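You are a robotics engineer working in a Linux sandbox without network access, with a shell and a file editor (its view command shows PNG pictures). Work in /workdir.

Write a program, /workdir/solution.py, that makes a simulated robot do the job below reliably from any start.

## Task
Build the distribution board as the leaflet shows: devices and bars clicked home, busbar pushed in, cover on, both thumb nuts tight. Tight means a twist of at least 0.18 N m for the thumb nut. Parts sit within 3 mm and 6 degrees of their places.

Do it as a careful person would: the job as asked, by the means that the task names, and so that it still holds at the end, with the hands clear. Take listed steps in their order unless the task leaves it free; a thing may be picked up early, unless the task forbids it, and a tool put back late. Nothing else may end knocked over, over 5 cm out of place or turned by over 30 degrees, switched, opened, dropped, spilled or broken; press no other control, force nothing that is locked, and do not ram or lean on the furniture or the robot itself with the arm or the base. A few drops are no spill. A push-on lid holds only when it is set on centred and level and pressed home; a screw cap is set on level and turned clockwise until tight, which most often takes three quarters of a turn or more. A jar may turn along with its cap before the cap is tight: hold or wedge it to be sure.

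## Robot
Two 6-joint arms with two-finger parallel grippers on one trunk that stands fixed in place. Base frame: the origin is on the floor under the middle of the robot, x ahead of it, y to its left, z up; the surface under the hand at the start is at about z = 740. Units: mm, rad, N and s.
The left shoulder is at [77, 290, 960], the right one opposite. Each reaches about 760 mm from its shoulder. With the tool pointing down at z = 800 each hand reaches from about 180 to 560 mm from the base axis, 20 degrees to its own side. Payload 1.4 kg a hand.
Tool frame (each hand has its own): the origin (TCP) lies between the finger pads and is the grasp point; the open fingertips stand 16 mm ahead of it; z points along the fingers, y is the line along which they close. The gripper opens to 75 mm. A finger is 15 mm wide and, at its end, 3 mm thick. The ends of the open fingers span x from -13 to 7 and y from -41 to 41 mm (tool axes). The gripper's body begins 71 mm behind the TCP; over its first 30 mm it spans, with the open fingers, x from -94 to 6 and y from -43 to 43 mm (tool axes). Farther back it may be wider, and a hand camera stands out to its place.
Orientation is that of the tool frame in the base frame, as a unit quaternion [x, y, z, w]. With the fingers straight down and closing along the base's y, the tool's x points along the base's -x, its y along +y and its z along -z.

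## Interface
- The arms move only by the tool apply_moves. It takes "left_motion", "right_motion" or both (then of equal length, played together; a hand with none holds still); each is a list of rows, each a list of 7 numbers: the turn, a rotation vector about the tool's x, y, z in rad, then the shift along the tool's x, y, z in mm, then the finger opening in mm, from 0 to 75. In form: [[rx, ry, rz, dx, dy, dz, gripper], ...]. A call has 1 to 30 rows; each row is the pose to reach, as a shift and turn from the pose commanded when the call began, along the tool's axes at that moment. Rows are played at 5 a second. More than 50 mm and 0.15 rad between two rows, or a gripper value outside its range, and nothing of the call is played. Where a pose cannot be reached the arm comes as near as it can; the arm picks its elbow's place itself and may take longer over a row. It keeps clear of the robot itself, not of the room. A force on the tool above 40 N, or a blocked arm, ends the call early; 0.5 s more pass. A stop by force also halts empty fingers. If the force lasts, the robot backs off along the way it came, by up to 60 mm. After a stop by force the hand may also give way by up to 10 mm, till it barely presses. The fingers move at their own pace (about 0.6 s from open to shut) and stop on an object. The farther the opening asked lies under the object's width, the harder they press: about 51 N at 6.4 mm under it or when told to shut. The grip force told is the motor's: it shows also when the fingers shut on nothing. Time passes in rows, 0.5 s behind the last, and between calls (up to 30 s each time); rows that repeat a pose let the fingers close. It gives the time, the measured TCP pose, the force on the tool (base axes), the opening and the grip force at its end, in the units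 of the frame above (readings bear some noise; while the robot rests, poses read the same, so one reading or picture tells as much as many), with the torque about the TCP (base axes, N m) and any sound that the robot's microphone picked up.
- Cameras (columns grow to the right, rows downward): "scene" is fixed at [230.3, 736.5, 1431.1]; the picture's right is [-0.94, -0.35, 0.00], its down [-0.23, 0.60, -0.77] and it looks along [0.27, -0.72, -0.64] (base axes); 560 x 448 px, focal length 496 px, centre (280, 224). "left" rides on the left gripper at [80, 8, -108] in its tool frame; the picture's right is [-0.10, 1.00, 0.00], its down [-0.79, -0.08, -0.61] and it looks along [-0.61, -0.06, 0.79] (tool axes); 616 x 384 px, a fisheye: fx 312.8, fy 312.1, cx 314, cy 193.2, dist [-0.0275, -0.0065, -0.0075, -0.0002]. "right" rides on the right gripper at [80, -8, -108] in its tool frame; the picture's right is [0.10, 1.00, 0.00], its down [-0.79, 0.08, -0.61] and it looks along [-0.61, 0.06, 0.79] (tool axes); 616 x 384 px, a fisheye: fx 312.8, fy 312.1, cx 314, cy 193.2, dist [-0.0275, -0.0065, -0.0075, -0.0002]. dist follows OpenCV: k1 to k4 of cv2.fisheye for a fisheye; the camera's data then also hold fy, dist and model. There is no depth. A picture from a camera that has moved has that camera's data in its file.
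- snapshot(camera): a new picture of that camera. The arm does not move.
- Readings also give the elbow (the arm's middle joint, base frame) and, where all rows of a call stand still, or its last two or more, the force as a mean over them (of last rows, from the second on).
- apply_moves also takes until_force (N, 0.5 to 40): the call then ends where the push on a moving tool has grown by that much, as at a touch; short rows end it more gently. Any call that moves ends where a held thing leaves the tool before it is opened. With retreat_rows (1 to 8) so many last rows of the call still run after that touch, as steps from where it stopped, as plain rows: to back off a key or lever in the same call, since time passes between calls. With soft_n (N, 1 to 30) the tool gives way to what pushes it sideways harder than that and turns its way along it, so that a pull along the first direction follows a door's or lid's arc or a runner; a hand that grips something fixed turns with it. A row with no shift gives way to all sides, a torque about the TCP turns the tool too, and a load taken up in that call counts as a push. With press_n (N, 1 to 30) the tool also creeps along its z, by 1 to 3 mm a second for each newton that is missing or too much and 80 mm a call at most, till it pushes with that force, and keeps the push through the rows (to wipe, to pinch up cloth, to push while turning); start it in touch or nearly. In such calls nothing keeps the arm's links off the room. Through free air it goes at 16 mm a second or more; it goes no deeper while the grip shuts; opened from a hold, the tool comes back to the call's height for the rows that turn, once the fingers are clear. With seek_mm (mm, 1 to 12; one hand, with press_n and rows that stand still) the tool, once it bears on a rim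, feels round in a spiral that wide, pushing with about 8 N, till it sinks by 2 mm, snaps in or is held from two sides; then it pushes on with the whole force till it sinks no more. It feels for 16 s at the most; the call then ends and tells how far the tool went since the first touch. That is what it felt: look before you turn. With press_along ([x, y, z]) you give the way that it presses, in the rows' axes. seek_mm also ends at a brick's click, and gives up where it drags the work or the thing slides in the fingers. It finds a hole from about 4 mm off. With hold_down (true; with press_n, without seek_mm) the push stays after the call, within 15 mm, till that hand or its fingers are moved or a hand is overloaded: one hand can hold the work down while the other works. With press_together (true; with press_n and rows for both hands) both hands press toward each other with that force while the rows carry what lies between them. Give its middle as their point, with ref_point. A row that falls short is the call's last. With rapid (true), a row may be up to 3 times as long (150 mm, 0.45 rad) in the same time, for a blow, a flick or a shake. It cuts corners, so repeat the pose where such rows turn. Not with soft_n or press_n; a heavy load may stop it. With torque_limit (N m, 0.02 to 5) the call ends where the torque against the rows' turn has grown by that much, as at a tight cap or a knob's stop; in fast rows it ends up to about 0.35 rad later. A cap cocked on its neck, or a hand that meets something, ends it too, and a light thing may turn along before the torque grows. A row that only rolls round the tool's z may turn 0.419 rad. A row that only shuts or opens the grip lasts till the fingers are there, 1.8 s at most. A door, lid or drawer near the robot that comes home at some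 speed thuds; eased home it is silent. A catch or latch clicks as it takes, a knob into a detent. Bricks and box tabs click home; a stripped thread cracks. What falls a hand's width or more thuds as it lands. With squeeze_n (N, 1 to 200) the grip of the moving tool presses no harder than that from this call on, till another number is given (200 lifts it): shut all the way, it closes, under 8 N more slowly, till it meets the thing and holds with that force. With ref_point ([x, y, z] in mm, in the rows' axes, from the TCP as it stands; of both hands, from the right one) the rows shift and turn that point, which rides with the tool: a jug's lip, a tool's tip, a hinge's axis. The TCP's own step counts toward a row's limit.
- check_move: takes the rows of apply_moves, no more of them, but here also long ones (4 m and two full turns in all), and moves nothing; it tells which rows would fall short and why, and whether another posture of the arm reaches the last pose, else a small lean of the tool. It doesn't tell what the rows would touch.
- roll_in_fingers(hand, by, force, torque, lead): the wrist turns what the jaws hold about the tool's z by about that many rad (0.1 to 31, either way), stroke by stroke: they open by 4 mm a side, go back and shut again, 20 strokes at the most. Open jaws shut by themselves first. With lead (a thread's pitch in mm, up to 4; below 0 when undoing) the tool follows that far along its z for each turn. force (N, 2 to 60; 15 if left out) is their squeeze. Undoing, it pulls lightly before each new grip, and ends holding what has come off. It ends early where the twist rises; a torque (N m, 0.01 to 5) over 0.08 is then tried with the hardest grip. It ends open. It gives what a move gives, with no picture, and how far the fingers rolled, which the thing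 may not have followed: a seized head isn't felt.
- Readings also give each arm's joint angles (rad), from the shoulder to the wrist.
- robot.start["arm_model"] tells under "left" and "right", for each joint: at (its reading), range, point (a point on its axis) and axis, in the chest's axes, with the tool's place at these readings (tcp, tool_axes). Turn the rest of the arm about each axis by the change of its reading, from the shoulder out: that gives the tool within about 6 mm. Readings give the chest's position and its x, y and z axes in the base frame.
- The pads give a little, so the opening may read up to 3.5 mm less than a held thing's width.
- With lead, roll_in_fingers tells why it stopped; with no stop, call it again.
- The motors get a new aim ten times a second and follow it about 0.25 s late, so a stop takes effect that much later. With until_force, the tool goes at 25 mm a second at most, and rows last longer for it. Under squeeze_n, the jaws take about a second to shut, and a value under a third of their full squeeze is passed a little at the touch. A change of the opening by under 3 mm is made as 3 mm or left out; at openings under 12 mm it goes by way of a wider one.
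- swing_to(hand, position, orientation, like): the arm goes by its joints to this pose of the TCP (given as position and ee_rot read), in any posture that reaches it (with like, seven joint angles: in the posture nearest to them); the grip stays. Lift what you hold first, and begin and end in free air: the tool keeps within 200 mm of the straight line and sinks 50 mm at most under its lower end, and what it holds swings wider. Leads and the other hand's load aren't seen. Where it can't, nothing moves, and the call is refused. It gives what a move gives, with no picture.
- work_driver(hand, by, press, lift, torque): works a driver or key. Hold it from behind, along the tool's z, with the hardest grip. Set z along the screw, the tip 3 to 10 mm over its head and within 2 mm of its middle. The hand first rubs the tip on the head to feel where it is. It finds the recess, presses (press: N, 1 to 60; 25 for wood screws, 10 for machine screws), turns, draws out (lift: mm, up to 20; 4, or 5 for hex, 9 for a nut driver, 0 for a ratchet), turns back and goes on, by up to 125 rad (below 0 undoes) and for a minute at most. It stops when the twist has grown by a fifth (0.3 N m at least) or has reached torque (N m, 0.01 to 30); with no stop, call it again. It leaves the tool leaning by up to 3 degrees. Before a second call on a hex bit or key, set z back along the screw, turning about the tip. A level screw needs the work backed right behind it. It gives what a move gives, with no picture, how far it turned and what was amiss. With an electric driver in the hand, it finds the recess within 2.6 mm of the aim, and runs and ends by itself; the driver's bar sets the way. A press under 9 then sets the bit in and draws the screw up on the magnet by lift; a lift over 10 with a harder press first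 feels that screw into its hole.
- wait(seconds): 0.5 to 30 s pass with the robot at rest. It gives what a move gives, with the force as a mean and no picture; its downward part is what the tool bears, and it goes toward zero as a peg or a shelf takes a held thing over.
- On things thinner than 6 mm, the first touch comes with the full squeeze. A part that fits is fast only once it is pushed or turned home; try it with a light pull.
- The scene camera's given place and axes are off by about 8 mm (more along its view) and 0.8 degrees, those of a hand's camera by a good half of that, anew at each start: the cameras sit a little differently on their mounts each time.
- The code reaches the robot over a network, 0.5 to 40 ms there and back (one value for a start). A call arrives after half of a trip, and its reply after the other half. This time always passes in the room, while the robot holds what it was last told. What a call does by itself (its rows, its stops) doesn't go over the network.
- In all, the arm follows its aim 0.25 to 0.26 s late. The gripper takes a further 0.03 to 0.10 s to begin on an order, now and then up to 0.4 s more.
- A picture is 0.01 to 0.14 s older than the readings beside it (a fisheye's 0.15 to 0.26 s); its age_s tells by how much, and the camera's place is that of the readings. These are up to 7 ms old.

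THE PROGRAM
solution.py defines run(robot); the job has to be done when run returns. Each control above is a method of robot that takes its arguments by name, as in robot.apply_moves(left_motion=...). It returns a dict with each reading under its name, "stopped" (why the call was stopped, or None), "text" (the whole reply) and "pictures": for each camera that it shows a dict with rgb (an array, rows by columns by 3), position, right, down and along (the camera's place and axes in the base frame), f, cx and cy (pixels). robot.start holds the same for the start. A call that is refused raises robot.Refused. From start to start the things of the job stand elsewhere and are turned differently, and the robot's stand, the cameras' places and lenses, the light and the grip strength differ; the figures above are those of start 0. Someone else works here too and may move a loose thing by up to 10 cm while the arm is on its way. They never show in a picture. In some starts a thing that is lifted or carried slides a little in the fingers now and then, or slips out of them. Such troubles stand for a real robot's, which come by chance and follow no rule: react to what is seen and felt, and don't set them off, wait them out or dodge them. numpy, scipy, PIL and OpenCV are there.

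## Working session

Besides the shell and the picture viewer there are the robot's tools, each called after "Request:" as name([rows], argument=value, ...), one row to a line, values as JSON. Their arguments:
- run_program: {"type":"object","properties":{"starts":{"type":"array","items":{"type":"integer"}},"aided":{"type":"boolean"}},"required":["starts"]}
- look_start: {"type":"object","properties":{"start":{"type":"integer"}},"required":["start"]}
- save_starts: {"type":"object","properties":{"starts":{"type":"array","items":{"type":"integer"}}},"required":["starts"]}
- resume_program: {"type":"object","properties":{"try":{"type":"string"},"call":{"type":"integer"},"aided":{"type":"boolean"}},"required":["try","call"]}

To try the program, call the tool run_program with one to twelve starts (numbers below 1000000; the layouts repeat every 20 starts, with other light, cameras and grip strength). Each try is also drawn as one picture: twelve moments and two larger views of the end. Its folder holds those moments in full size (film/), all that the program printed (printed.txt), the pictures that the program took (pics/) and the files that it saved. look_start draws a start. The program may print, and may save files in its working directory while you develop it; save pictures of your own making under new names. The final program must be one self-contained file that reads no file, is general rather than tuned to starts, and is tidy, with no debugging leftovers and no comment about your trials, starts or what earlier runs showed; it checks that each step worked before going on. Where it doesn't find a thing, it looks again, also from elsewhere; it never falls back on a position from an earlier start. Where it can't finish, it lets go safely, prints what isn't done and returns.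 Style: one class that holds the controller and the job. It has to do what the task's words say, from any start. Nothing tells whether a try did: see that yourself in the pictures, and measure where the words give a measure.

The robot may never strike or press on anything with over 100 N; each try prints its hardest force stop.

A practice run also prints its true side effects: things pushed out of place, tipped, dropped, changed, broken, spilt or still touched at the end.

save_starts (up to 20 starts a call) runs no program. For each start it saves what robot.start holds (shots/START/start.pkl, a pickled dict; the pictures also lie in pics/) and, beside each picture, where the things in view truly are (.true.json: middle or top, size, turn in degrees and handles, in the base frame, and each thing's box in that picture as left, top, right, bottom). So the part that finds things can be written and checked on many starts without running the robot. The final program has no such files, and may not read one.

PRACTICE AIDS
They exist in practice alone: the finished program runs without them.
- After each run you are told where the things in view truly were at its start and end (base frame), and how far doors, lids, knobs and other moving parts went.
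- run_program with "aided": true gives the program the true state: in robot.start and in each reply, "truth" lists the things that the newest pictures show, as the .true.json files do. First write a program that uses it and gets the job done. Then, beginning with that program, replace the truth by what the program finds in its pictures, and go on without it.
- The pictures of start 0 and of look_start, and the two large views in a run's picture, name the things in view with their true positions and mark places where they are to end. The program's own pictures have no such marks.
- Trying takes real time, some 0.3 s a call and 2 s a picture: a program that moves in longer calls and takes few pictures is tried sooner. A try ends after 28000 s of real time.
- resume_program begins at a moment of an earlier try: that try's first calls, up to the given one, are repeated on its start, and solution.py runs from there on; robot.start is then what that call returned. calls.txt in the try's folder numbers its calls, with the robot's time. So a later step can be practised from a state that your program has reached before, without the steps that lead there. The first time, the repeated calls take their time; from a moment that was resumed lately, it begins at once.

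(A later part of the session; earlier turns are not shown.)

```bash
cd /workdir && cat src/c_vision.py src/d_arm.py
```

```text
# ---------------------------------------------------------------- the gripper, in the tool frame

FINGER_FRONT = 6.5
FINGER = np.array([[16, -4.5, 2.2], [14, -6.5, 3.0], [2, -17.3, 5.1], [-10, -25.2, 7.2], [-46, -50.5, 22.0],
                   [-52, -58, 23.0], [-65, -92, 23.5]])  # sections: z, rear x, thickness
PAD_GIVE = 2.1  # how far shut fingers press into each other


def finger_sections(opening, side):
    return np.array([[(x, side * (opening / 2 + y), z) for x in (rear, FINGER_FRONT) for y in (0, thick)]
                     for z, rear, thick in FINGER])


def gripper_mask(lens, mount, opening):
    """Pixels that show neither the gripper nor the dark rim of the lens."""
    hidden = np.zeros(lens.size[::-1], np.uint8)
    lumps = [[(x, y + d, z) for x in (-90, -40, 0) for d in (0, 11) for z in (-62, -100)] for y in range(-44, 44, 11)]
    lumps.append([(x, y - opening / 2, z) for x in (-12, 7) for y in (-23, 0, 36) for z in (-58, -75)])
    for side in (-1, 1):
        sections = finger_sections(opening, side)
        lumps += [np.vstack(pair) for pair in zip(sections, sections[1:])]
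    for lump in lumps:
        pixels = project(lens, carry(inverse(mount), lump))
        cv2.fillConvexPoly(hidden, cv2.convexHull(np.round(pixels).astype(np.int32)), 1)
    rim = np.ones_like(hidden)
    cv2.circle(rim, tuple(int(c) for c in lens.centre), int(lens.focal[0] * 0.985), 0, -1)
    return cv2.dilate(hidden | rim, np.ones((5, 5), np.uint8), borderValue=1) == 0


# ---------------------------------------------------------------- colours and edges


def tones(rgb):
    """Log brightness and two log colour ratios."""
    red, green, blue = np.moveaxis(np.log(np.asarray(rgb, np.float32) + 14), -1, 0)
    return np.stack([(red + green + blue) / 3, 2 * (red - green), 1.2 * (red + green - 2 * blue) / 2], -1)


EDGE_WEIGHT = 0.3  # neighbouring samples of an edge err alike, so each counts little
PAINT_TONES = tones([COLOURS[name] for name in PAINTS])


def sample(image, pixels):
    pixels = np.asarray(pixels, np.float32)
    flat = pixels.reshape(-1, 2)
    padded = np.vstack([flat, np.zeros((-len(flat) % 1024, 2), np.float32)]).reshape(-1, 1024, 2)
    values = cv2.remap(image, padded, None, cv2.INTER_LINEAR, borderMode=cv2.BORDER_REPLICATE)
    return values.reshape(padded.size // 2, -1)[:len(flat)].reshape(pixels.shape[:-1] + image.shape[2:])


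def in_sight(view, pixels):
    column, row = np.round(np.moveaxis(pixels, -1, 0)).astype(int)
    return view.clear[np.clip(row, 0, view.clear.shape[0] - 1), np.clip(column, 0, view.clear.shape[1] - 1)]


def cast_scene(scene, directions):
    """Like cast, for a list of (shape, pose in the camera's frame); rays that miss get the table's paint."""
    count = len(directions)
    reach, paint, normal = np.full(count, np.inf), np.zeros(count, int), np.zeros((count, 3))
    owner = np.full(count, -1)
    for index, (form, pose) in enumerate(scene):
        middle = carry(pose, (form.low + form.high) / 2)
        aimed = np.flatnonzero(np.linalg.norm(np.cross(directions, middle), axis=1)
                               < np.linalg.norm(form.high - form.low) / 2)
        if len(aimed):
            near, colour, facing = cast(form, pose, directions[aimed])
            first = near < reach[aimed]
            rows = aimed[first]
            reach[rows], paint[rows], normal[rows], owner[rows] = near[first], colour[first], facing[first], index
    return reach, paint, normal, owner


def visible_edges(view, form, pose, others=(), spacing=3.0):
    """The edge samples of a shape that the view should show, with the contrast to expect across them."""
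    points = carry(pose, form.points)
    pixels = project(view.lens, points)
    ahead = project(view.lens, points + form.tangents @ pose[:3, :3].T) - pixels
    length = np.linalg.norm(ahead, axis=1)
    across = unit(ahead)[:, ::-1] * (1, -1)
    keep = np.flatnonzero(in_sight(view, pixels) & (length * np.linalg.norm(points, axis=1) > 90))
    offsets = np.array([-2.2, -0.3, 0.3, 2.2])
    cells = np.c_[np.round(pixels[keep] / spacing), form.source[keep]].astype(int)
    keep = keep[np.unique(cells @ np.array([1, 1 << 10, 1 << 20, 1 << 28, 1 << 31]), return_index=True)[1]]
    if not len(keep):
        return Record(index=keep, across=np.zeros((0, 2)), contrast=np.zeros((0, 3)), trust=np.zeros(0))
    probes = pixels[keep, None] + offsets[:, None] * across[keep, None]
    reach, paint, normal, owner = (v.reshape(len(keep), 4, *v.shape[1:]) for v in
                                   cast_scene([(form, pose), *others], rays(view.lens, probes).reshape(-1, 3)))
    distance = np.linalg.norm(points[keep], axis=1)

    def alike(i, j):
        return (paint[:, i] == paint[:, j]) & ((normal[:, i] * normal[:, j]).sum(1) > 0.7) & (owner[:, i] == owner[:, j])

    close = np.abs(reach[:, 1:3] - distance[:, None]) < 0.012 * distance[:, None] + 0.5
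    shown = close.any(1) & (reach[:, 1:3].min(1) > 0.975 * distance - 1) & ~alike(1, 2)
    painted = paint[:, 1] != paint[:, 2]
    wide = np.where(painted, (paint[:, 0] == paint[:, 1]) & (paint[:, 2] == paint[:, 3]), alike(0, 1) & alike(2, 3))
    shown &= wide & in_sight(view, probes).all(1)
    contrast = PAINT_TONES[paint[:, 2]] - PAINT_TONES[paint[:, 1]]
    trust = np.where(np.linalg.norm(contrast, axis=1) > 0.3, 1.0, 0.5)
    return Record(index=keep[shown], across=across[keep[shown]], contrast=contrast[shown], trust=trust[shown])


def edge_strength(step, contrast):
    """How well changes of tone fit the expected contrasts."""
    light, hue = contrast[..., 0], np.linalg.norm(contrast[..., 1:], axis=-1)
    along = (step[..., 1:] * unit(contrast[..., 1:])).sum(-1)
    bright = np.where(np.abs(light) > 0.6, np.maximum(step[..., 0] * np.sign(light), 0),
                      np.abs(step[..., 0]) * np.where(hue > 0.45, 0.5, 0.8))
    return np.where(hue > 0.45, np.maximum(along + np.minimum(bright, np.maximum(3 * along + 0.1, 0)), 0),
                    bright * np.exp(-np.linalg.norm(step[..., 1:], axis=-1) ** 2 / (0.1 + 2 * hue + bright) ** 2))


def find_edges(view, pixels, across, contrast, reach):
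    """Offsets along the normals to the best fitting edges of the picture, and their strengths from 0 to 1."""
    steps = np.arange(-reach - 1.5, reach + 1.6, 0.5)
    line = pixels[:, None] + steps[:, None] * across[:, None]
    along = across[:, None, ::-1] * (1.2, -1.2)
    profile = (sample(view.smooth, line) + sample(view.smooth, line + along) + sample(view.smooth, line - along)) / 3
    tone = tones(profile)
    strength = edge_strength(tone[:, 4:] - tone[:, :-4], contrast[:, None]) * in_sight(view, line[:, 2:-2])
    steps = steps[3:-3]
    peak = (strength[:, 1:-1] >= strength[:, :-2]) & (strength[:, 1:-1] > strength[:, 2:])
    merit = peak * strength[:, 1:-1] / (strength[:, 1:-1] + 0.25) * np.exp(-0.5 * (steps / reach) ** 2)
    best, rows = merit.argmax(1), np.arange(len(pixels))
    found = strength[rows, best + 1] * (merit[rows, best] > 0)
    # The place of the edge is taken from the plain colours, where blur is symmetric.
    change = profile[:, 4:] - profile[:, :-4]
    slope = np.maximum((change * unit(change[rows, best + 1])[:, None]).sum(-1), 0)
    window = np.clip(best[:, None] + 1 + np.arange(-3, 4), 0, slope.shape[1] - 1)
    weight = slope[rows[:, None], window]
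    weight = np.maximum(weight - 0.5 * weight.max(1, keepdims=True), 0) + 1e-6
    offset = (weight * (window - 1)).sum(1) / weight.sum(1) * 0.5 + steps[0]
    return offset, found ** 2 / (found ** 2 + 0.08 ** 2)


def pixel_slopes(lens, points, across):
    """Change of the pixels along their normals per shift (mm) and turn (rad) of points in the camera's frame."""
    here = project(lens, points)
    slide = np.stack([((project(lens, points + 0.05 * axis) - here) * across).sum(1) / 0.05 for axis in (X, Y, Z)], 1)
    return np.c_[slide, np.cross(points, slide)]


def adjoint(pose):
    """Turns a small shift and turn in a pose's own frame into one in the outer frame."""
    matrix = np.kron(np.eye(2), pose[:3, :3])
    matrix[:3, 3:] = np.cross(pose[:3, 3], pose[:3, :3].T).T
    return matrix


def edge_terms(view, form, pose, edges, reach):
    """Slopes (per step in the shape's own frame), offsets and weights that pull a shape onto the picture's edges."""
    if len(edges.index) < 3:
        return np.zeros((0, 6)), np.zeros(0), np.zeros(0)
    points = carry(pose, form.points[edges.index])
    offset, strength = find_edges(view, project(view.lens, points), edges.across, edges.contrast, reach)
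    return pixel_slopes(view.lens, points, edges.across) @ adjoint(pose), offset, strength * edges.trust


def robust(miss, scale):
    return 1 / (1 + (miss / scale) ** 2) ** 2


def firmness(frame_in_shape, millimetres, degrees):
    """How firmly a shape's pose is known, from its spreads along and about the axes of some frame."""
    weights = np.r_[np.broadcast_to(millimetres, 3), np.radians(np.broadcast_to(degrees, 3))] ** -2.0
    change = adjoint(inverse(frame_in_shape))
    return (change.T * weights) @ change


def fit_pose(views, form, pose, reaches, others=(), firm=None, expected=None):
    """Pulls a shape onto the edges of some pictures, against a firmness that holds it to an expected pose.
    Also tells how many of its edges were found, and how firmly they fix it."""
    firm = firmness(np.eye(4), 30, 10) if firm is None else firm
    for reach in reaches:
        terms, wanted = [], 10
        for view in views:
            into = inverse(view.camera)
            edges = visible_edges(view, form, into @ pose, [(other, into @ place) for other, place in others])
            terms.append(edge_terms(view, form, into @ pose, edges, reach))
            wanted += edges.trust.sum()
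        slopes, offsets, weights = (np.concatenate(column) for column in zip(*terms))
        back = np.zeros(6) if expected is None else untwist(inverse(pose) @ expected)
        step = np.zeros(6)
        for widen in (1.5, 1.5, 1, 1, 1):
            pull = weights * robust(slopes @ step - offsets, widen * max(reach / 2, 0.8))
            sharpness = EDGE_WEIGHT * (slopes.T * pull) @ slopes + firm
            step = np.linalg.solve(sharpness, EDGE_WEIGHT * (slopes.T * pull) @ offsets + firm @ back)
        pose = pose @ twist(step)
    return Record(pose=pose, score=pull.sum() / wanted, count=wanted, firm=sharpness)


def finger_outline(opening):
    """Points on the outline of the fingers as their camera sees it, with its direction and outward side."""
    opening = opening if opening > 1 else -PAD_GIVE
    depths = np.arange(15.0, -44, -2)
    rear, thick = (np.interp(-depths, -FINGER[:, 0], FINGER[:, column]) for column in (1, 2))
    samples = []
    for side in (-1, 1):
        lines = [(np.c_[0 * depths + FINGER_FRONT, side * (opening / 2 + thick), depths], side * Y)]
        if opening > 40:
            lines.append((np.c_[rear, 0 * depths + side * opening / 2, depths][1:], -X))
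        for line, outward in lines:
            samples += [(p, t, outward) for p, t in zip(line, unit(np.gradient(line, axis=0)))]
        samples += [((FINGER_FRONT, side * (opening / 2 + 1.1), FINGER[0, 0]), Y, Z)] * 4
    return np.array(samples).transpose(1, 0, 2)


def fit_mount(views, nominal):
    """The camera's true place on the tool, from the outline of the fingers in its pictures."""
    prior = np.diag(np.array([5, 5, 8, 0.008, 0.008, 0.008]) ** -2.0)
    tool = inverse(nominal)
    for reach in (24, 20, 14, 10, 6, 4, 3, 2, 2):
        terms = []
        for view in views:
            points, tangents, outward = finger_outline(view.opening)
            pixels, ahead, beyond = (project(view.lens, carry(tool, points + 0.1 * d)) for d in (0, tangents, outward))
            across = unit(ahead - pixels)[:, ::-1] * (1, -1)
            across *= np.sign(dot(beyond - pixels, across))[:, None]
            terms.append((pixel_slopes(view.lens, carry(tool, points), across),
                          *find_edges(view, pixels, across, np.tile(X, (len(points), 1)), reach)))
        slopes, offsets, weights = (np.concatenate(column) for column in zip(*terms))
        step = np.zeros(6)
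        for _ in range(5):
            pull = weights * robust(slopes @ step - offsets, max(reach / 2, 0.8))
            step = np.linalg.solve((slopes.T * pull) @ slopes + prior,
                                   (slopes.T * pull) @ offsets - prior @ untwist(tool @ nominal))
        tool = twist(step) @ tool
    return inverse(tool), pull.mean()


def rough_board_poses(view):
    """Likely poses of the board, from where the picture shows grey amid the table's colour."""
    tone = tones(view.smooth)
    warmth = np.clip((tone[..., 1] + tone[..., 2] - 0.45) / 0.25, -1, 1).astype(np.float32)
    ring = np.array([(x, y) for x in np.linspace(-1, 1, 13) for y in (-1, 1)]
                    + [(x, y) for x in (-1, 1) for y in np.linspace(-0.75, 0.75, 6)])
    points = np.vstack([np.c_[ring * (142, 77), 0 * ring[:, 0]], np.c_[ring * (160, 95), 0 * ring[:, 0] - PLATE]])
    places = np.array([(x, y, TABLE_TOP + PLATE) for x in range(380, 620, 6) for y in range(-220, 140, 6)])
    found = []
    for yaw in range(-114, -64, 3):
        pixels = project(view.lens, carry(inverse(view.camera), carry(turn(Z, yaw), points) + places[:, None]))
        score = (sample(warmth, pixels) * in_sight(view, pixels)) @ np.repeat((-1, 1), len(ring))
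        found.append((score.max(), shift(*places[score.argmax()]) @ turn(Z, yaw)))
    return [pose for _, pose in sorted(found, key=lambda entry: -entry[0])[:3]]
# ---------------------------------------------------------------- the arm
# Its angles are: heading, shoulder, elbow, wrist pitch, wrist sway and roll.

JOINTS = [0, 1, 3, 4, 5, 6]
STIFFNESS = np.array([80e3, 80e3, 80e3, 10e3, 10e3, 10e3])  # N mm per rad
# How far the readings may be off: joint offsets, sag of shoulder, pitch and sway, the arm's foot, the tool.
ERROR_SPREAD = np.r_[np.radians([1.0, 0.7, 0.7, 4.0, 1.5, 4.0, 0.4, 0.9, 0.7]),
                     4.0, 4.0, 4.0, np.radians([0.5, 0.5, 0.01]), 1.5, 1.5, 2.0, np.radians([0.5, 0.5, 0.5])]


def chain_of(model, chest):
    """The measures and angle limits of an arm from the robot's model of it."""
    point, axis = np.array(model["point"])[JOINTS] + chest, np.array(model["axis"])[JOINTS]
    tool = frame(np.transpose(model["tool_axes"]), model["tcp"] + chest)
    wrist = point[5] + axis[5] * (axis[5] @ (point[4] - point[5]))
    chain = Record(foot=np.r_[point[0, :2], point[1, 2]], lead=np.linalg.norm((point[1] - point[0])[:2]),
                   links=np.linalg.norm(np.diff([*point[1:4], wrist], axis=0), axis=1),
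                   wrist=carry(inverse(tool), wrist))
    angles = angles_of(chain, tool)
    nudged = tool_pose(chain, angles + 0.01 * np.eye(6))
    sense = np.sign((untwist(nudged @ inverse(tool))[:, 3:] * axis).sum(1))
    travel = np.array(model["range"])[JOINTS] - np.array(model["at"])[JOINTS, None]
    chain.limits = np.sort(angles[:, None] + sense[:, None] * travel).T
    return chain


def joint_points(chain, angles):
    """Places of shoulder, elbow, pitch joint and wrist."""
    heading, slopes = angles[..., :1], np.cumsum(angles[..., 1:4], -1)[..., None]
    outward = np.cos(heading) * X + np.sin(heading) * Y
    links = chain.links[:, None] * (np.sin(slopes) * outward[..., None, :] + np.cos(slopes) * Z)
    return np.cumsum(np.concatenate([(chain.foot + chain.lead * outward)[..., None, :], links], -2), -2)


def tool_pose(chain, angles):
    points = joint_points(chain, angles)
    heading, sway, roll = angles[..., :1], angles[..., 4:5], angles[..., 5:]
    side, link = np.cos(heading) * Y - np.sin(heading) * X, unit(points[..., 3, :] - points[..., 2, :])
    back, ahead = np.cross(side, link), np.cos(sway) * link + np.sin(sway) * side
    front = np.cos(roll) * back + np.sin(roll) * np.cross(ahead, back)
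    pose = np.zeros(angles.shape[:-1] + (4, 4)) + np.eye(4)
    pose[..., :3, :3] = np.stack([front, np.cross(ahead, front), ahead], -1)
    pose[..., :3, 3] = points[..., 3, :] - pose[..., :3, :3] @ chain.wrist
    return pose


def angles_of(chain, pose):
    """The inverse of tool_pose; out of reach the arm comes out stretched."""
    wrist = pose[..., :3, :3] @ chain.wrist + pose[..., :3, 3] - chain.foot
    front, ahead = pose[..., :3, 0], pose[..., :3, 2]
    outward = unit(wrist * (1, 1, 0))
    side = np.cross(Z, outward)
    link = unit(ahead - dot(ahead, side)[..., None] * side)
    joint = wrist - chain.links[2] * link
    far, high, (upper, fore) = dot(joint, outward) - chain.lead, joint[..., 2], chain.links[:2]
    elbow = np.arccos(np.clip((far ** 2 + high ** 2 - upper ** 2 - fore ** 2) / (2 * upper * fore), -1, 1))
    shoulder = np.arctan2(far, high) - np.arctan2(fore * np.sin(elbow), upper + fore * np.cos(elbow))
    pitch = np.pi - np.arctan2(dot(link, outward), -link[..., 2]) - shoulder - elbow
    back = np.cross(side, link)
    return np.stack([np.arctan2(outward[..., 1], outward[..., 0]), shoulder, elbow, pitch,
                     np.arcsin(dot(ahead, side)), np.arctan2(dot(front, np.cross(ahead, back)), dot(front, back))], -1)


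def slack(chain, angles):
    """Radians to the nearest joint limit; a nearly stretched elbow counts as one."""
    room = np.minimum(angles - chain.limits[0], chain.limits[1] - angles).min(-1)
    return np.minimum(room, angles[..., 2] - 0.3)


def joint_errors(errors, angles):
    loads = np.sin([angles[..., 1] - 0.6, angles[..., 1:4].sum(-1), angles[..., 4]])
    return errors[:6] + np.moveaxis(loads, 0, -1) * errors[6:9] @ np.eye(6)[[1, 3, 4]]


def foot_error(chain, errors):
    return shift(*chain.foot) @ twist(errors[9:15]) @ shift(*-chain.foot)


def true_pose(chain, errors, angles):
    """Where the tool really is when the motors read these angles."""
    return foot_error(chain, errors) @ tool_pose(chain, angles + joint_errors(errors, angles)) @ twist(errors[15:])


def motor_angles(chain, errors, pose):
    """The inverse of true_pose."""
    angles = angles_of(chain, inverse(foot_error(chain, errors)) @ pose @ inverse(twist(errors[15:])))
    return angles - joint_errors(errors, angles - joint_errors(errors, angles))


def aim_beyond(chain, errors, angles, point, force):
    """How far the soft motors must aim beyond some angles for a point of the tool to exert a force."""
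    points = true_pose(chain, errors, angles + 1e-4 * np.eye(7, 6)) @ np.r_[point, 1]
    return (points[:6] - points[6])[:, :3] / 1e-4 @ force / STIFFNESS


def calibrate(arms, board):
    """Fits both arms' errors to their sightings of the board, and returns the board's pose."""
    size = len(ERROR_SPREAD)
    for _ in range(4):
        matrix = np.diag(np.r_[1e-4, 1e-4, 1, np.tile(ERROR_SPREAD ** -2, len(arms))])
        pull = -np.concatenate([np.zeros(3)] + [arm.errors / ERROR_SPREAD ** 2 for arm in arms])
        for number, arm in enumerate(arms):
            if not arm.sightings:
                continue
            angles, seen, whiten = (np.array(column) for column in zip(*arm.sightings))

            def misses(errors, pose):
                steps = untwist(inverse(pose) @ true_pose(arm.chain, errors, angles) @ arm.mount @ seen)
                return (whiten @ steps[..., None])[..., 0]

            miss = misses(arm.errors, board)
            slopes = np.stack([misses(arm.errors, board @ twist(step)) - miss for step in 1e-4 * np.eye(6)[[0, 1, 5]]]
                              + [misses(arm.errors + step, board) - miss for step in 1e-4 * np.eye(size)], -1) / 1e-4
            weighted = slopes / np.sqrt(1 + dot(miss, miss) / 25)[:, None, None]
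            rows = np.r_[0:3, 3 + number * size + np.arange(size)]
            matrix[np.ix_(rows, rows)] += np.einsum("nki,nkj->ij", weighted, slopes)
            pull[rows] -= np.einsum("nki,nk->i", weighted, miss)
        step = np.linalg.solve(matrix, pull)
        board = board @ twist([step[0], step[1], 0, 0, 0, step[2]])
        for arm, change in zip(arms, step[3:].reshape(-1, size)):
            arm.errors = arm.errors + change
    return board


# ---------------------------------------------------------------- keeping clear of things


@functools.cache
def finger_balls(opening):
    """Points (x, y, z, 0) on both fingers."""
    depths = np.r_[16:-12:-4.0, -14:-66:-8.0]
    rear, thick = (np.interp(-depths, -FINGER[:, 0], FINGER[:, column]) for column in (1, 2))
    return np.array([(x, side * (opening / 2 + y), z, 0) for side in (-1, 1) for z, r, t in zip(depths, rear, thick)
                     for x in np.linspace(r, FINGER_FRONT, 3 + int(-r / 12)) for y in (0, t)])


def hand_balls(camera):
    """Balls (x, y, z, radius) that cover the gripper's body, its motor and the camera."""
    body = [(x, y, z, 10) for x in np.linspace(-85, -5, 6) for y in np.linspace(-35, 35, 5) for z in (-73, -88)]
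    body += [(x, y, -54, 2) for x in (-91, -74) for y in np.linspace(-48, 48, 9)]
    motor = [(-44, 0, z, 32) for z in (-115, -140)]
    return np.array(body + motor + [(87, camera[1], -117, 19)] + [(x, 0, -118, 10) for x in (0, 20, 40, 60)])


def arm_balls(chain, angles):
    """Balls in the base frame that cover the forearm and the wrist."""
    points = joint_points(chain, angles)
    blend = np.array([[0, 1, 0, 0], [0, 0.7, 0.3, 0], [0, 0.45, 0.55, 0], [0, 0.2, 0.8, 0], [0, 0, 1, 0], [0, 0, 0, 1]])
    side = np.cos(angles[0]) * Y - np.sin(angles[0]) * X
    motor = points[3] + 55 * np.cross(unit(points[3] - points[2]), side)
    return np.c_[np.vstack([blend @ points, motor]), [45, 40, 40, 40, 45, 42, 42]]


def carry_balls(pose, balls):
    return np.c_[carry(pose, balls[:, :3]), balls[:, 3]]


def solids_of(items):
    """All the solid boxes of some (shape, pose) pairs."""
    return Record(centre=np.vstack([carry(pose, form.centre[form.solid]) for form, pose in items]),
                  axes=np.vstack([pose[:3, :3] @ form.axes[form.solid] for form, pose in items]),
                  half=np.vstack([form.half[form.solid] for form, _ in items]))


def clearance(solids, balls, enough=25.0):
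    """The least gap between balls and solids, if it is less than enough."""
    low, high = (balls[:, :3] - balls[:, 3:]).min(0), (balls[:, :3] + balls[:, 3:]).max(0)
    extent = (np.abs(solids.axes) @ solids.half[..., None])[..., 0] + enough
    near = ((solids.centre + extent > low) & (solids.centre - extent < high)).all(1)
    if not near.any():
        return enough
    nearby = Record(centre=solids.centre[near], axes=solids.axes[near], half=solids.half[near])
    return min(enough, (gaps(nearby, balls[:, :3]) - balls[:, 3:]).min())


# ---------------------------------------------------------------- ways to hold a part

PAD = np.array([-1.0, 0, 9])  # the middle of a fingertip's pad
TIP = np.array([1.0, 0, 16])
PAD_POINTS = np.array([(x, 0, z) for z in np.arange(15.0, -12, -2) for x in np.arange(6.0, -26, -2)
                       if x > np.interp(-z, -FINGER[:, 0], FINGER[:, 1])])


def grips_of(sort):
    """Tool poses in a part's frame that hold it, with their widths and a cost that grows as the pads touch less."""
    grips = []
    own = solids_of([(sort.form, np.eye(4))])
    for axis, width, places in sort.holds:
        ahead = -X if axis[2] else -Z
        square = frame(np.c_[np.cross(axis, ahead), axis, ahead], (0, 0, 0))
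        balls = np.vstack([finger_balls(width + 5), hand_balls((0, 0, 0))])
        for place, pitch, flip in itertools.product(places, range(-180, 180, 5), (0, 180)):
            pose = shift(*place) @ turn(axis, pitch) @ square @ turn(Z, flip) @ shift(*-PAD)
            if min((stance @ pose)[2, 2] for stance in sort.stances) > -0.4:
                continue
            touch = min((gaps(own, carry(pose, PAD_POINTS + side * (width / 2 - 1) * Y)).min(1) < 0).sum()
                        for side in (-1, 1))
            if touch >= 10 and clearance(own, carry_balls(pose, balls)) > 1.0:
                grips.append((pose, width, (25 / touch) ** 2))
    poses, widths, costs = (np.array(column) for column in zip(*grips))
    return Record(poses=poses, widths=widths, costs=costs)


def penalty(room, least, easy):
    """A cost that is 1 where there is easy room, and endless where there is less than the least."""
    return np.where(room > least, (easy / np.maximum(room, least)) ** 2, np.inf)
```

```bash
cd /workdir && cat src/m_job.py src/o_plan.py
```

```text
# ---------------------------------------------------------------- the controller

DOWN = turn(Y, 180)
HOVER = 45.0  # how far the fingers stand back from a grip for the last look
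SPARE = 10.0  # how much wider than a part the fingers open
SKEWS = (0, -12, 12, -24, 24)  # degrees by which closing fingers may turn a part that is hard to reach
STRETCH = 138.0  # how far the aim may lie from the tool before the arm counts as blocked
REGRIP = 6.0  # the cost of setting a part down and taking it anew


def aimed_cameras(target, direction, distance, spins):
    """Camera poses, at several spins, that look along a direction and show a target clear of the shut fingers."""
    ahead = unit(np.asarray(direction, float))
    across = unit(np.cross(ahead, Y if abs(ahead[1]) < 0.9 else X))
    sight = frame(np.c_[across, np.cross(ahead, across), ahead], target - distance * ahead)
    return np.array([sight @ turn(Z, spin) @ turn(X, -19) for spin in spins])


def skewed(tools, degrees):
    """Tool poses turned about the upright through their pads."""
    turned = turn(Z, degrees) @ tools
    turned[..., :3, 3] += ((tools - turned) @ np.r_[PAD, 1])[..., :3]
    return turned


def grounded(sort, pose):
    """The nearest pose in which a part rests on the table."""
    stance = max(sort.stances, key=lambda candidate: candidate[2, :3] @ pose[2, :3])
    spin = pose[:3, :3] @ stance[:3, :3].T
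    rested = turn(Z, np.degrees(np.arctan2(spin[1, 0] - spin[0, 1], spin[0, 0] + spin[1, 1]))) @ stance
    return shift(*(carry(pose, sort.middle) - carry(rested, sort.middle))[:2], TABLE_TOP) @ rested


def middle_of(part):
    return carry(part.pose, part.sort.middle)


class BoardBuilder:
    """Drives the two arms and builds the distribution board."""

    def __init__(self, robot):
        self.robot = robot
        self.reading = robot.start
        self.arms = [self.new_arm("right", -1), self.new_arm("left", 1)]
        self.board = shift(500, -50, TABLE_TOP + PLATE) @ turn(Z, -90)
        self.leaflet = (shape(box("white", (0, 150), 260, (0, 330)), spacing=500), shift(670, -70, TABLE_TOP) @ turn(Y, 25))
        self.loose = []
        self.mounted = []
        self.missing = []
        self.mishaps = []
        self.clicks = 0

    def new_arm(self, name, side):
        start = self.robot.start
        picture = start["pictures"][name]
        arm = Record(name=name, side=side, errors=np.zeros(len(ERROR_SPREAD)), sightings=[], held=None, grip=np.eye(4),
                     chain=chain_of(start["arm_model"][name], np.array(start["chest position"])), trim=np.zeros(6),
                     opening=start[name + "_width"], lens=lens_of(picture), doubt=1.0, parked=False)
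        arm.aim = self.read_pose(arm)
        axes = np.transpose([picture[key] for key in ("right", "down", "along")])
        arm.mount = inverse(arm.aim) @ frame(axes, picture["position"])
        arm.balls = hand_balls(arm.mount[:3, 3])
        return arm

    # ---- readings

    def note(self, reply):
        self.reading = {**self.reading, **reply}
        self.clicks += any(line.startswith("heard") and ("snap" in line or "click" in line) for line in reply["text"].splitlines())

    def read(self, arm, what):
        return np.array(self.reading[f"{arm.name}_{what}"], float)

    def read_pose(self, arm):
        return frame(Rotation.from_quat(self.read(arm, "ee_rot")).as_matrix(), self.read(arm, "position"))

    def angles(self, arm):
        return angles_of(arm.chain, self.read_pose(arm))

    def tool(self, arm):
        return true_pose(arm.chain, arm.errors, self.angles(arm))

    def pose(self, arm):
        """The pose of the held part, or else of the tool."""
        return self.tool(arm) @ inverse(arm.grip)

    def posture(self, arm, pose):
        """The motor angles that give the held part, or else the tool, a pose."""
        return motor_angles(arm.chain, arm.errors, pose @ arm.grip)

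    # ---- moving

    def play(self, arm, path, opening=None, **options):
        """Plays rows of motor angles; tells whether they all ran."""
        arm.opening = arm.opening if opening is None else opening
        poses = tool_pose(arm.chain, np.array(path))
        for first in range(0, len(poses), 24):
            steps = untwist(inverse(arm.aim) @ poses[first:first + 24])
            rows = np.c_[steps[:, 3:], steps[:, :3], np.full(len(steps), arm.opening)].tolist()
            self.note(self.robot.apply_moves(**{arm.name + "_motion": rows}, **options))
            arm.aim = poses[first:first + 24][-1]
            self.log_move(arm, rows, options)  # dev
            if self.reading["stopped"] or "out of reach" in self.reading["text"]:
                arm.aim, arm.doubt = self.read_pose(arm), 1.0
                return False
        return True

    def hold(self, arm, rows=1, opening=None):
        return self.play(arm, [angles_of(arm.chain, arm.aim)] * rows, opening)

    def rows_along(self, arm, postures, step):
        """Spaces rows along a list of postures so that the tool goes about a step per row."""
        poses = tool_pose(arm.chain, postures)
        moves = untwist(inverse(poses[:-1]) @ poses[1:])
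        effort = np.maximum(np.linalg.norm(moves[:, :3], axis=1), 340 * np.linalg.norm(moves[:, 3:], axis=1)) / step
        total = np.r_[0, np.cumsum(effort + 1e-6)]
        marks = np.linspace(0, total[-1], int(total[-1]) + 2)[1:]
        return np.stack([np.interp(marks, total, column) for column in postures.T], 1)

    def aim_at(self, arm, angles, step=12.0, **options):
        return self.play(arm, self.rows_along(arm, np.linspace(angles_of(arm.chain, arm.aim), angles, 9), step), **options)

    def glide(self, arm, pose, step=12.0, **options):
        """Moves a short way, keeping the correction that the last settling found."""
        return self.aim_at(arm, self.posture(arm, pose) + arm.trim, step, **options)

    def servo(self, arm, pose):
        """Glides to a pose, corrects the aim for the joints' friction, and returns how far off the pose was."""
        if not self.glide(arm, pose):
            return np.full(3, 99.0)
        arm.trim = np.clip(arm.trim + 0.7 * (self.posture(arm, pose) - self.angles(arm)), -0.04, 0.04)
        self.log("servo", self.pose(arm)[:3, 3] - pose[:3, 3], untwist(inverse(pose) @ self.pose(arm))[3:] * 57.3)  # dev
        return self.pose(arm)[:3, 3] - pose[:3, 3]

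    def settle(self, arm, pose, tolerance, tries=6):
        """Moves a short way through free air, as closely as asked."""
        for _ in range(tries):
            miss = np.linalg.norm(self.servo(arm, pose) * (1, 1, 0.6))
            if not tolerance < miss < 50:
                break
        return miss < tolerance + 3

    def push(self, arm, pose, force, point=(0, 0, 0)):
        """Aims for a pose, and so far beyond it that a point of what is carried exerts a force there.
        Tells whether the whole force could be had."""
        angles = self.posture(arm, pose) + arm.trim
        beyond = aim_beyond(arm.chain, arm.errors, angles, carry(inverse(arm.grip), point), np.asarray(force, float))
        stretch = apart(*tool_pose(arm.chain, np.array([angles, angles + beyond])))[0]
        beyond *= STRETCH / max(stretch, STRETCH)
        return self.aim_at(arm, np.clip(angles + beyond, *arm.chain.limits + [[0.02], [-0.02]]), 24.0) and stretch < STRETCH

    def furniture(self):
        return [(TABLE, np.eye(4)), (TRUNK, np.eye(4)), self.leaflet]

    def fixtures(self, mounted=None):
        return [(BOARD, self.board)] + [(part.sort.form, self.board @ part.seat) for part in mounted or self.mounted]

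    def things(self, without=None, mounted=None):
        return self.fixtures(mounted) + [(part.sort.form, part.pose) for part in self.loose if part is not without]

    def obstacles(self, without=None, mounted=None):
        return solids_of(self.furniture() + self.things(without, mounted))

    def gap(self, arm, angles, solids, balls):
        """The clearance of the arm, with balls that ride on its tool, at some motor angles."""
        return min(clearance(solids, carry_balls(true_pose(arm.chain, arm.errors, angles), balls)),
                   clearance(solids, arm_balls(arm.chain, angles + arm.errors[:6])))

    def riding_balls(self, arm, opening=None):
        """Balls on the hand and on what it holds."""
        balls = [arm.balls] + [finger_balls(width)[::3] for width in {arm.width if arm.held else arm.opening, opening} - {None}]
        if arm.held:
            points = carry(inverse(arm.grip), arm.held.sort.form.points[::4])
            balls.append(np.c_[points, 0 * points[:, 0]])
        return np.vstack(balls)

    def travel(self, arm, goal, opening=None):
        """Moves to a posture, rising over what is in the way and slowly where it is tight."""
        for other in self.arms:
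            if other is not arm and not other.parked and arm.parked:
                self.park(other)
        ends = [angles_of(arm.chain, arm.aim), goal]
        solids, balls = self.obstacles(), self.riding_balls(arm, opening)
        least = [min(self.gap(arm, angles, solids, balls), 20) - 2 for angles in ends]
        heights = tool_pose(arm.chain, np.array(ends))[:, 2, 3]
        for rise in (0, 20, 45, 75, 110, 150, 200, 260):
            tops = [self.raised(arm, angles, heights.min() + rise - height) for angles, height in zip(ends, heights)]
            legs = [self.rows_along(arm, np.linspace(*leg, 21), 14) for leg in (tops, (ends[0], tops[0]), (tops[1], goal))]
            room = []
            for leg, needed in zip(legs, [18, *least]):
                room.append(list(itertools.takewhile(lambda gap: gap > needed,
                                                     (self.gap(arm, angles, solids, balls) for angles in leg))))
                if len(room[-1]) < len(leg):
                    break
            else:
                steps = np.clip(2.4 * np.concatenate([room[1], room[0], room[2]]) - 10, 12, 42)
                path = self.rows_along(arm, np.vstack([ends[0], legs[1], legs[0], legs[2]]),
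                                       ndimage.minimum_filter1d(steps, 3))
                arm.trim, arm.parked = np.zeros(6), False
                if not self.play(arm, path, opening):
                    return False
                self.trust_reading(arm)
                return True
        self.log("NO ROUTE", least)  # dev
        return False

    def trust_reading(self, arm):
        """A stop leaves the commanded pose unknown; it is learnt again from the mean of readings in free air."""
        arm.aim = arm.aim @ twist(arm.doubt * untwist(inverse(arm.aim) @ self.read_pose(arm)))
        arm.doubt /= 1 + arm.doubt

    def raised(self, arm, angles, rise):
        """A posture with the tool higher up, drawn in and turned as far as the joints demand."""
        if rise <= 0:
            return angles
        pose = shift(z=rise) @ tool_pose(arm.chain, angles)
        inward = unit((arm.chain.foot - pose[:3, 3]) * (1, 1, 0))
        for drawn in range(0, 200, 5):
            higher = angles_of(arm.chain, shift(*drawn * inward) @ pose)
            if higher[2] > 0.35:
                break
        return np.clip(higher, arm.chain.limits[0] + 0.04, arm.chain.limits[1] - 0.04)

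    def park(self, arm):
        arm.parked = self.travel(arm, motor_angles(arm.chain, arm.errors, shift(250, 470 * arm.side, 980) @ DOWN))

    # ---- looking

    def snap(self, arm):
        """Takes a picture with a hand's camera, once the arm has come to rest."""
        self.hold(arm)
        reply = self.robot.snapshot(camera=arm.name)
        self.note(reply)
        opening = float(self.read(arm, "width"))
        view = Record(arm=arm, lens=arm.lens, opening=opening, angles=self.angles(arm), camera=self.tool(arm) @ arm.mount,
                      smooth=cv2.GaussianBlur(reply["pictures"][arm.name]["rgb"].astype(np.float32), (0, 0), 0.6),
                      clear=gripper_mask(arm.lens, arm.mount, opening))
        self.log_view(view, reply)  # dev
        return view

    def look_at(self, arm, target, direction, distance):
        """Takes a picture of a point from a direction, or returns None where the arm cannot."""
        tools = aimed_cameras(np.asarray(target, float), direction, distance, range(0, 360, 12)) @ inverse(arm.mount)
        postures = motor_angles(arm.chain, arm.errors, tools)
        postures = postures[slack(arm.chain, postures) > 0.08]
        solids, balls = self.obstacles(), np.vstack([arm.balls, finger_balls(0)[::3]])
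        for angles in sorted(postures, key=lambda posture: np.abs(posture - self.angles(arm)).max()):
            if self.gap(arm, angles, solids, balls) > 20 and self.travel(arm, angles, 0):
                return self.snap(arm)
        return None

    def sight_board(self, view):
        """Finds the board in a view and refines the arms' calibration with it."""
        arm, best = view.arm, Record(score=0)
        guesses = [self.board] if arm.sightings else []
        for attempt in range(10):
            if attempt == len(guesses):
                guesses += [view.camera @ turn(axis, degrees) @ inverse(view.camera) @ pose
                            for pose in rough_board_poses(view)[:2]
                            for axis, degrees in ((X, 0), (X, 1), (Y, 1), (X, -1), (Y, -1))]
            best = max(best, fit_pose([view], BOARD, guesses[attempt], (14, 10, 7, 5, 3, 2, 2)), key=lambda fit: fit.score)
            if best.score > 0.55:
                break
        self.log("board", arm.name, attempt, best.score, best.pose[:3, 3])  # dev
        if best.score < 0.5:
            return False
        spread = np.linalg.inv(best.firm) + np.linalg.inv(firmness(np.eye(4), 0.7, 0.1))
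        arm.sightings.append((view.angles, inverse(view.camera) @ best.pose, np.linalg.cholesky(np.linalg.inv(spread)).T))
        self.board = calibrate(self.arms, self.board)
        return True

    def calibrate_arm(self, arm):
        """Finds the camera's place on the hand and the errors of the arm's readings."""
        outlines = []
        for opening in (75, 0):
            self.travel(arm, motor_angles(arm.chain, arm.errors, shift(300, 400 * arm.side, 950) @ DOWN), opening)
            self.hold(arm, 3)
            outlines.append(self.snap(arm))
            outlines[-1].clear = np.ones_like(outlines[-1].clear)
        nominal = arm.mount  # dev
        arm.mount, score = fit_mount(outlines, arm.mount)
        self.log("mount", arm.name, score, untwist(inverse(nominal) @ arm.mount) * [1, 1, 1, 57, 57, 57])  # dev
        for x, y, distance in ((0.5, -0.3, 350), (0.9, -0.8, 300), (0.9, 0.1, 300), (0.2, 0.4, 290), (0, -0.4, 280),
                               (0.2, -1.0, 280)):
            view = self.look_at(arm, self.board[:3, 3], (x, y * arm.side, -1), distance)
            if view:
                self.sight_board(view)

    # ---- planning how to take a part and where to put it

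    def reach_costs(self, arm, tools):
        """The cost of taking up tool poses and of leaving them upward or backward."""
        room = [slack(arm.chain, motor_angles(arm.chain, arm.errors, pose))
                for pose in (tools, shift(z=30) @ tools, tools @ shift(z=-HOVER))]
        costs = penalty(np.min(room, 0), 0.05, 0.12)
        for other, tool in self.mishaps:
            if other is arm:
                alike = (tools[..., :3, :3] * tool[:3, :3]).sum((-1, -2)) > 2.8
                costs = costs + 5 * alike * (np.linalg.norm(tools[..., :3, 3] - tool[:3, 3], axis=-1) < 25)
        return costs

    def room_cost(self, arm, tool, width, solids, spare=SPARE):
        """The cost of the nearness of other things to the hand and the arm at a grip."""
        fingers = clearance(solids, carry_balls(tool, np.vstack([finger_balls(width), finger_balls(min(width + spare, 75))])), 8)
        if fingers < 1:
            return np.inf
        body = self.gap(arm, motor_angles(arm.chain, arm.errors, tool), solids, arm.balls)
        return penalty(fingers, 1, 2) + penalty(body, 4, 8)

    def table_cost(self, tool, width):
        """Like room_cost, on a bare table."""
        fingers, body = ((balls[:, :3] @ tool[2, :3] - balls[:, 3]).min() + tool[2, 3] - TABLE_TOP
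                         for balls in (finger_balls(width), self.arms[0].balls))
        return penalty(min(fingers, 8), 1, 2) + penalty(min(body, 25), 4, 8)

    def grip_costs(self, sort, pose, solids, skew=0):
        """For each arm and each grip, the cost of holding a part so at a pose."""
        sort.grips = sort.grips or grips_of(sort)
        tools = skewed(pose @ sort.grips.poses, skew)
        costs = np.array([self.reach_costs(arm, tools) for arm in self.arms])
        costs[:, (tools[:, 2, 2] > -0.4) | (np.abs(tools[:, 2, 1]) > 0.3)] = np.inf
        for side, number in np.argwhere(np.isfinite(costs)):
            costs[side, number] += self.room_cost(self.arms[side], tools[number], sort.grips.widths[number], solids)
        return costs

    def free_places(self, part, shunned):
        """Poses on the table, well clear of all else, in which a part may be set down, and the rough cost of each grip there."""
        sort, grips = part.sort, part.sort.grips
        radius = np.linalg.norm(sort.form.high - sort.form.low) / 2
        spots = np.array(list(itertools.product(range(280, 620, 20), range(-500, 501, 20), [TABLE_TOP + 4])), float)
        room = gaps(solids_of([self.leaflet] + self.things(without=part)), spots).min(1)
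        for other in shunned:
            room = np.minimum(room, np.linalg.norm(spots - middle_of(other), axis=1) - 100)
        merit = np.where(room > radius + 12, np.minimum(room - radius, 70) - 0.06 * np.abs(spots[:, 1]), -np.inf)
        chosen = []
        while np.isfinite(merit.max()) and len(chosen) < 14:
            chosen.append(spots[merit.argmax()])
            merit[np.linalg.norm(spots - chosen[-1], axis=1) < 75] = -np.inf
        sites = np.array([shift(x, y, TABLE_TOP) @ turn(Z, yaw) for x, y, _ in chosen for yaw in range(0, 360, 20)])
        places, costs = [], []
        for stance in sort.stances:
            if chosen and (stance[2, 2] > 0.9 or stance[2, :3] @ part.pose[2, :3] > 0.9):
                stance = shift(*-carry(stance, sort.middle)[:2]) @ stance
                bare = np.array([self.table_cost(sites[0] @ stance @ pose, width) for pose, width in zip(grips.poses, grips.widths)])
                axes = (stance @ grips.poses)[:, 2]
                usable = np.isfinite(bare) & (axes[:, 2] < -0.4) & (np.abs(axes[:, 1]) < 0.3)
                tools = sites[:, None] @ (stance @ grips.poses[usable] @ shift(z=-15))
                places.append(sites @ stance)
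                costs.append(np.full((len(sites), 2, len(bare)), np.inf))
                for side, arm in enumerate(self.arms):
                    room = slack(arm.chain, angles_of(arm.chain, tools) - arm.errors[:6])
                    costs[-1][:, side, usable] = penalty(room, 0.15, 0.2) + bare[usable]
        return (np.concatenate(places), np.concatenate(costs)) if chosen else ([], [])

    def plan(self, part, seat, aside=False, shunned=()):
        """The next move that brings a part toward its seat: an arm, a grip and maybe a place to set it down on the way."""
        sort, solids = part.sort, self.obstacles(without=part)
        firsts = [self.grip_costs(sort, part.pose, solids)]
        if firsts[0].min() > 3:
            firsts += [self.grip_costs(sort, part.pose, solids, skew) + (skew / 10) ** 2 + np.where(sort.grips.widths > 46, np.inf, 0)
                       for skew in SKEWS[1:]]
        first = np.min(firsts, 0) + sort.grips.costs
        grips, twins = sort.grips, [seat @ twin for twin in sort.twins]
        lasts = np.array([self.grip_costs(sort, self.board @ twin, self.obstacles(part, self.mounted_before(sort, seat)))
                          for twin in twins])
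        last = lasts.min(0) + (40 if sort is NUT else 4) * (1 - grips.poses[:, :3, 2] @ sort.entry.way)

        def move(costs, place=None):
            side, number = np.unravel_index(costs.argmin(), costs.shape)
            return Record(arm=self.arms[side], grip=grips.poses[number], width=grips.widths[number], place=place,
                          seat=twins[lasts[:, side, number].argmin()], cost=costs.min(), taking=first[side, number],
                          skew=SKEWS[np.argmin([costs[side, number] for costs in firsts])])

        direct = move(first + last + (np.inf if aside else 0))
        if direct.cost <= first.min() + last.min() + REGRIP:
            return direct
        places, between = self.free_places(part, shunned)
        checked = set()
        for _ in range(300 if len(places) else 0):
            resting = (between + last + grips.costs).min((1, 2)) + REGRIP
            onward = np.minimum(last, (between + resting[:, None, None]).min(0)) + grips.costs
            totals = first + between + (between + onward).min((1, 2))[:, None, None] + REGRIP
            if totals.min() >= direct.cost:
                break
            chosen = np.unravel_index(totals.argmin(), totals.shape)
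            spot = chosen[0]
            unchecked = {chosen, (spot, *np.unravel_index((between[spot] + onward).argmin(), first.shape))} - checked
            if not unchecked:
                return move(totals[spot], places[spot])
            for _, side, number in unchecked:
                arm, tool = self.arms[side], places[spot] @ grips.poses[number]
                exact = self.reach_costs(arm, tool) + self.room_cost(arm, tool, grips.widths[number], solids)
                if exact > between[spot, side, number] + 1:
                    alike = (grips.poses[:, :3, :3] * grips.poses[number, :3, :3]).sum((1, 2)) > 2.95
                    between[spot, side, alike] = np.maximum(between[spot, side, alike], exact)
                between[spot, side, number] = exact
            checked |= unchecked
        return direct

    def mounted_before(self, sort, seat):
        """The parts that the board holds when it is a seat's turn."""
        count = [step[1] is seat for step in LEAFLET].index(True)
        return self.mounted + [Record(sort=sort, seat=seat) for sort, seat in LEAFLET[len(self.mounted):count]]

    def in_the_way(self, part):
        """The loose parts that must go for a part to be taken most easily."""
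        costs = self.grip_costs(part.sort, part.pose, solids_of(self.furniture() + self.fixtures())) + part.sort.grips.costs
        near = [(other, solids_of([(other.sort.form, other.pose)])) for other in self.loose
                if other is not part and np.linalg.norm(middle_of(other) - middle_of(part)) < 280]
        best = Record(cost=np.inf, parts=[])
        for side, number in np.transpose(np.unravel_index(costs.argsort(None), costs.shape)):
            if costs[side, number] >= best.cost:
                break
            tool, width = part.pose @ part.sort.grips.poses[number], part.sort.grips.widths[number]
            parts = [other for other, solids in near if self.room_cost(self.arms[side], tool, width, solids) > 2.5]
            best = min(best, Record(cost=costs[side, number] + 2 * REGRIP * len(parts), parts=parts), key=lambda way: way.cost)
        return best.parts
```

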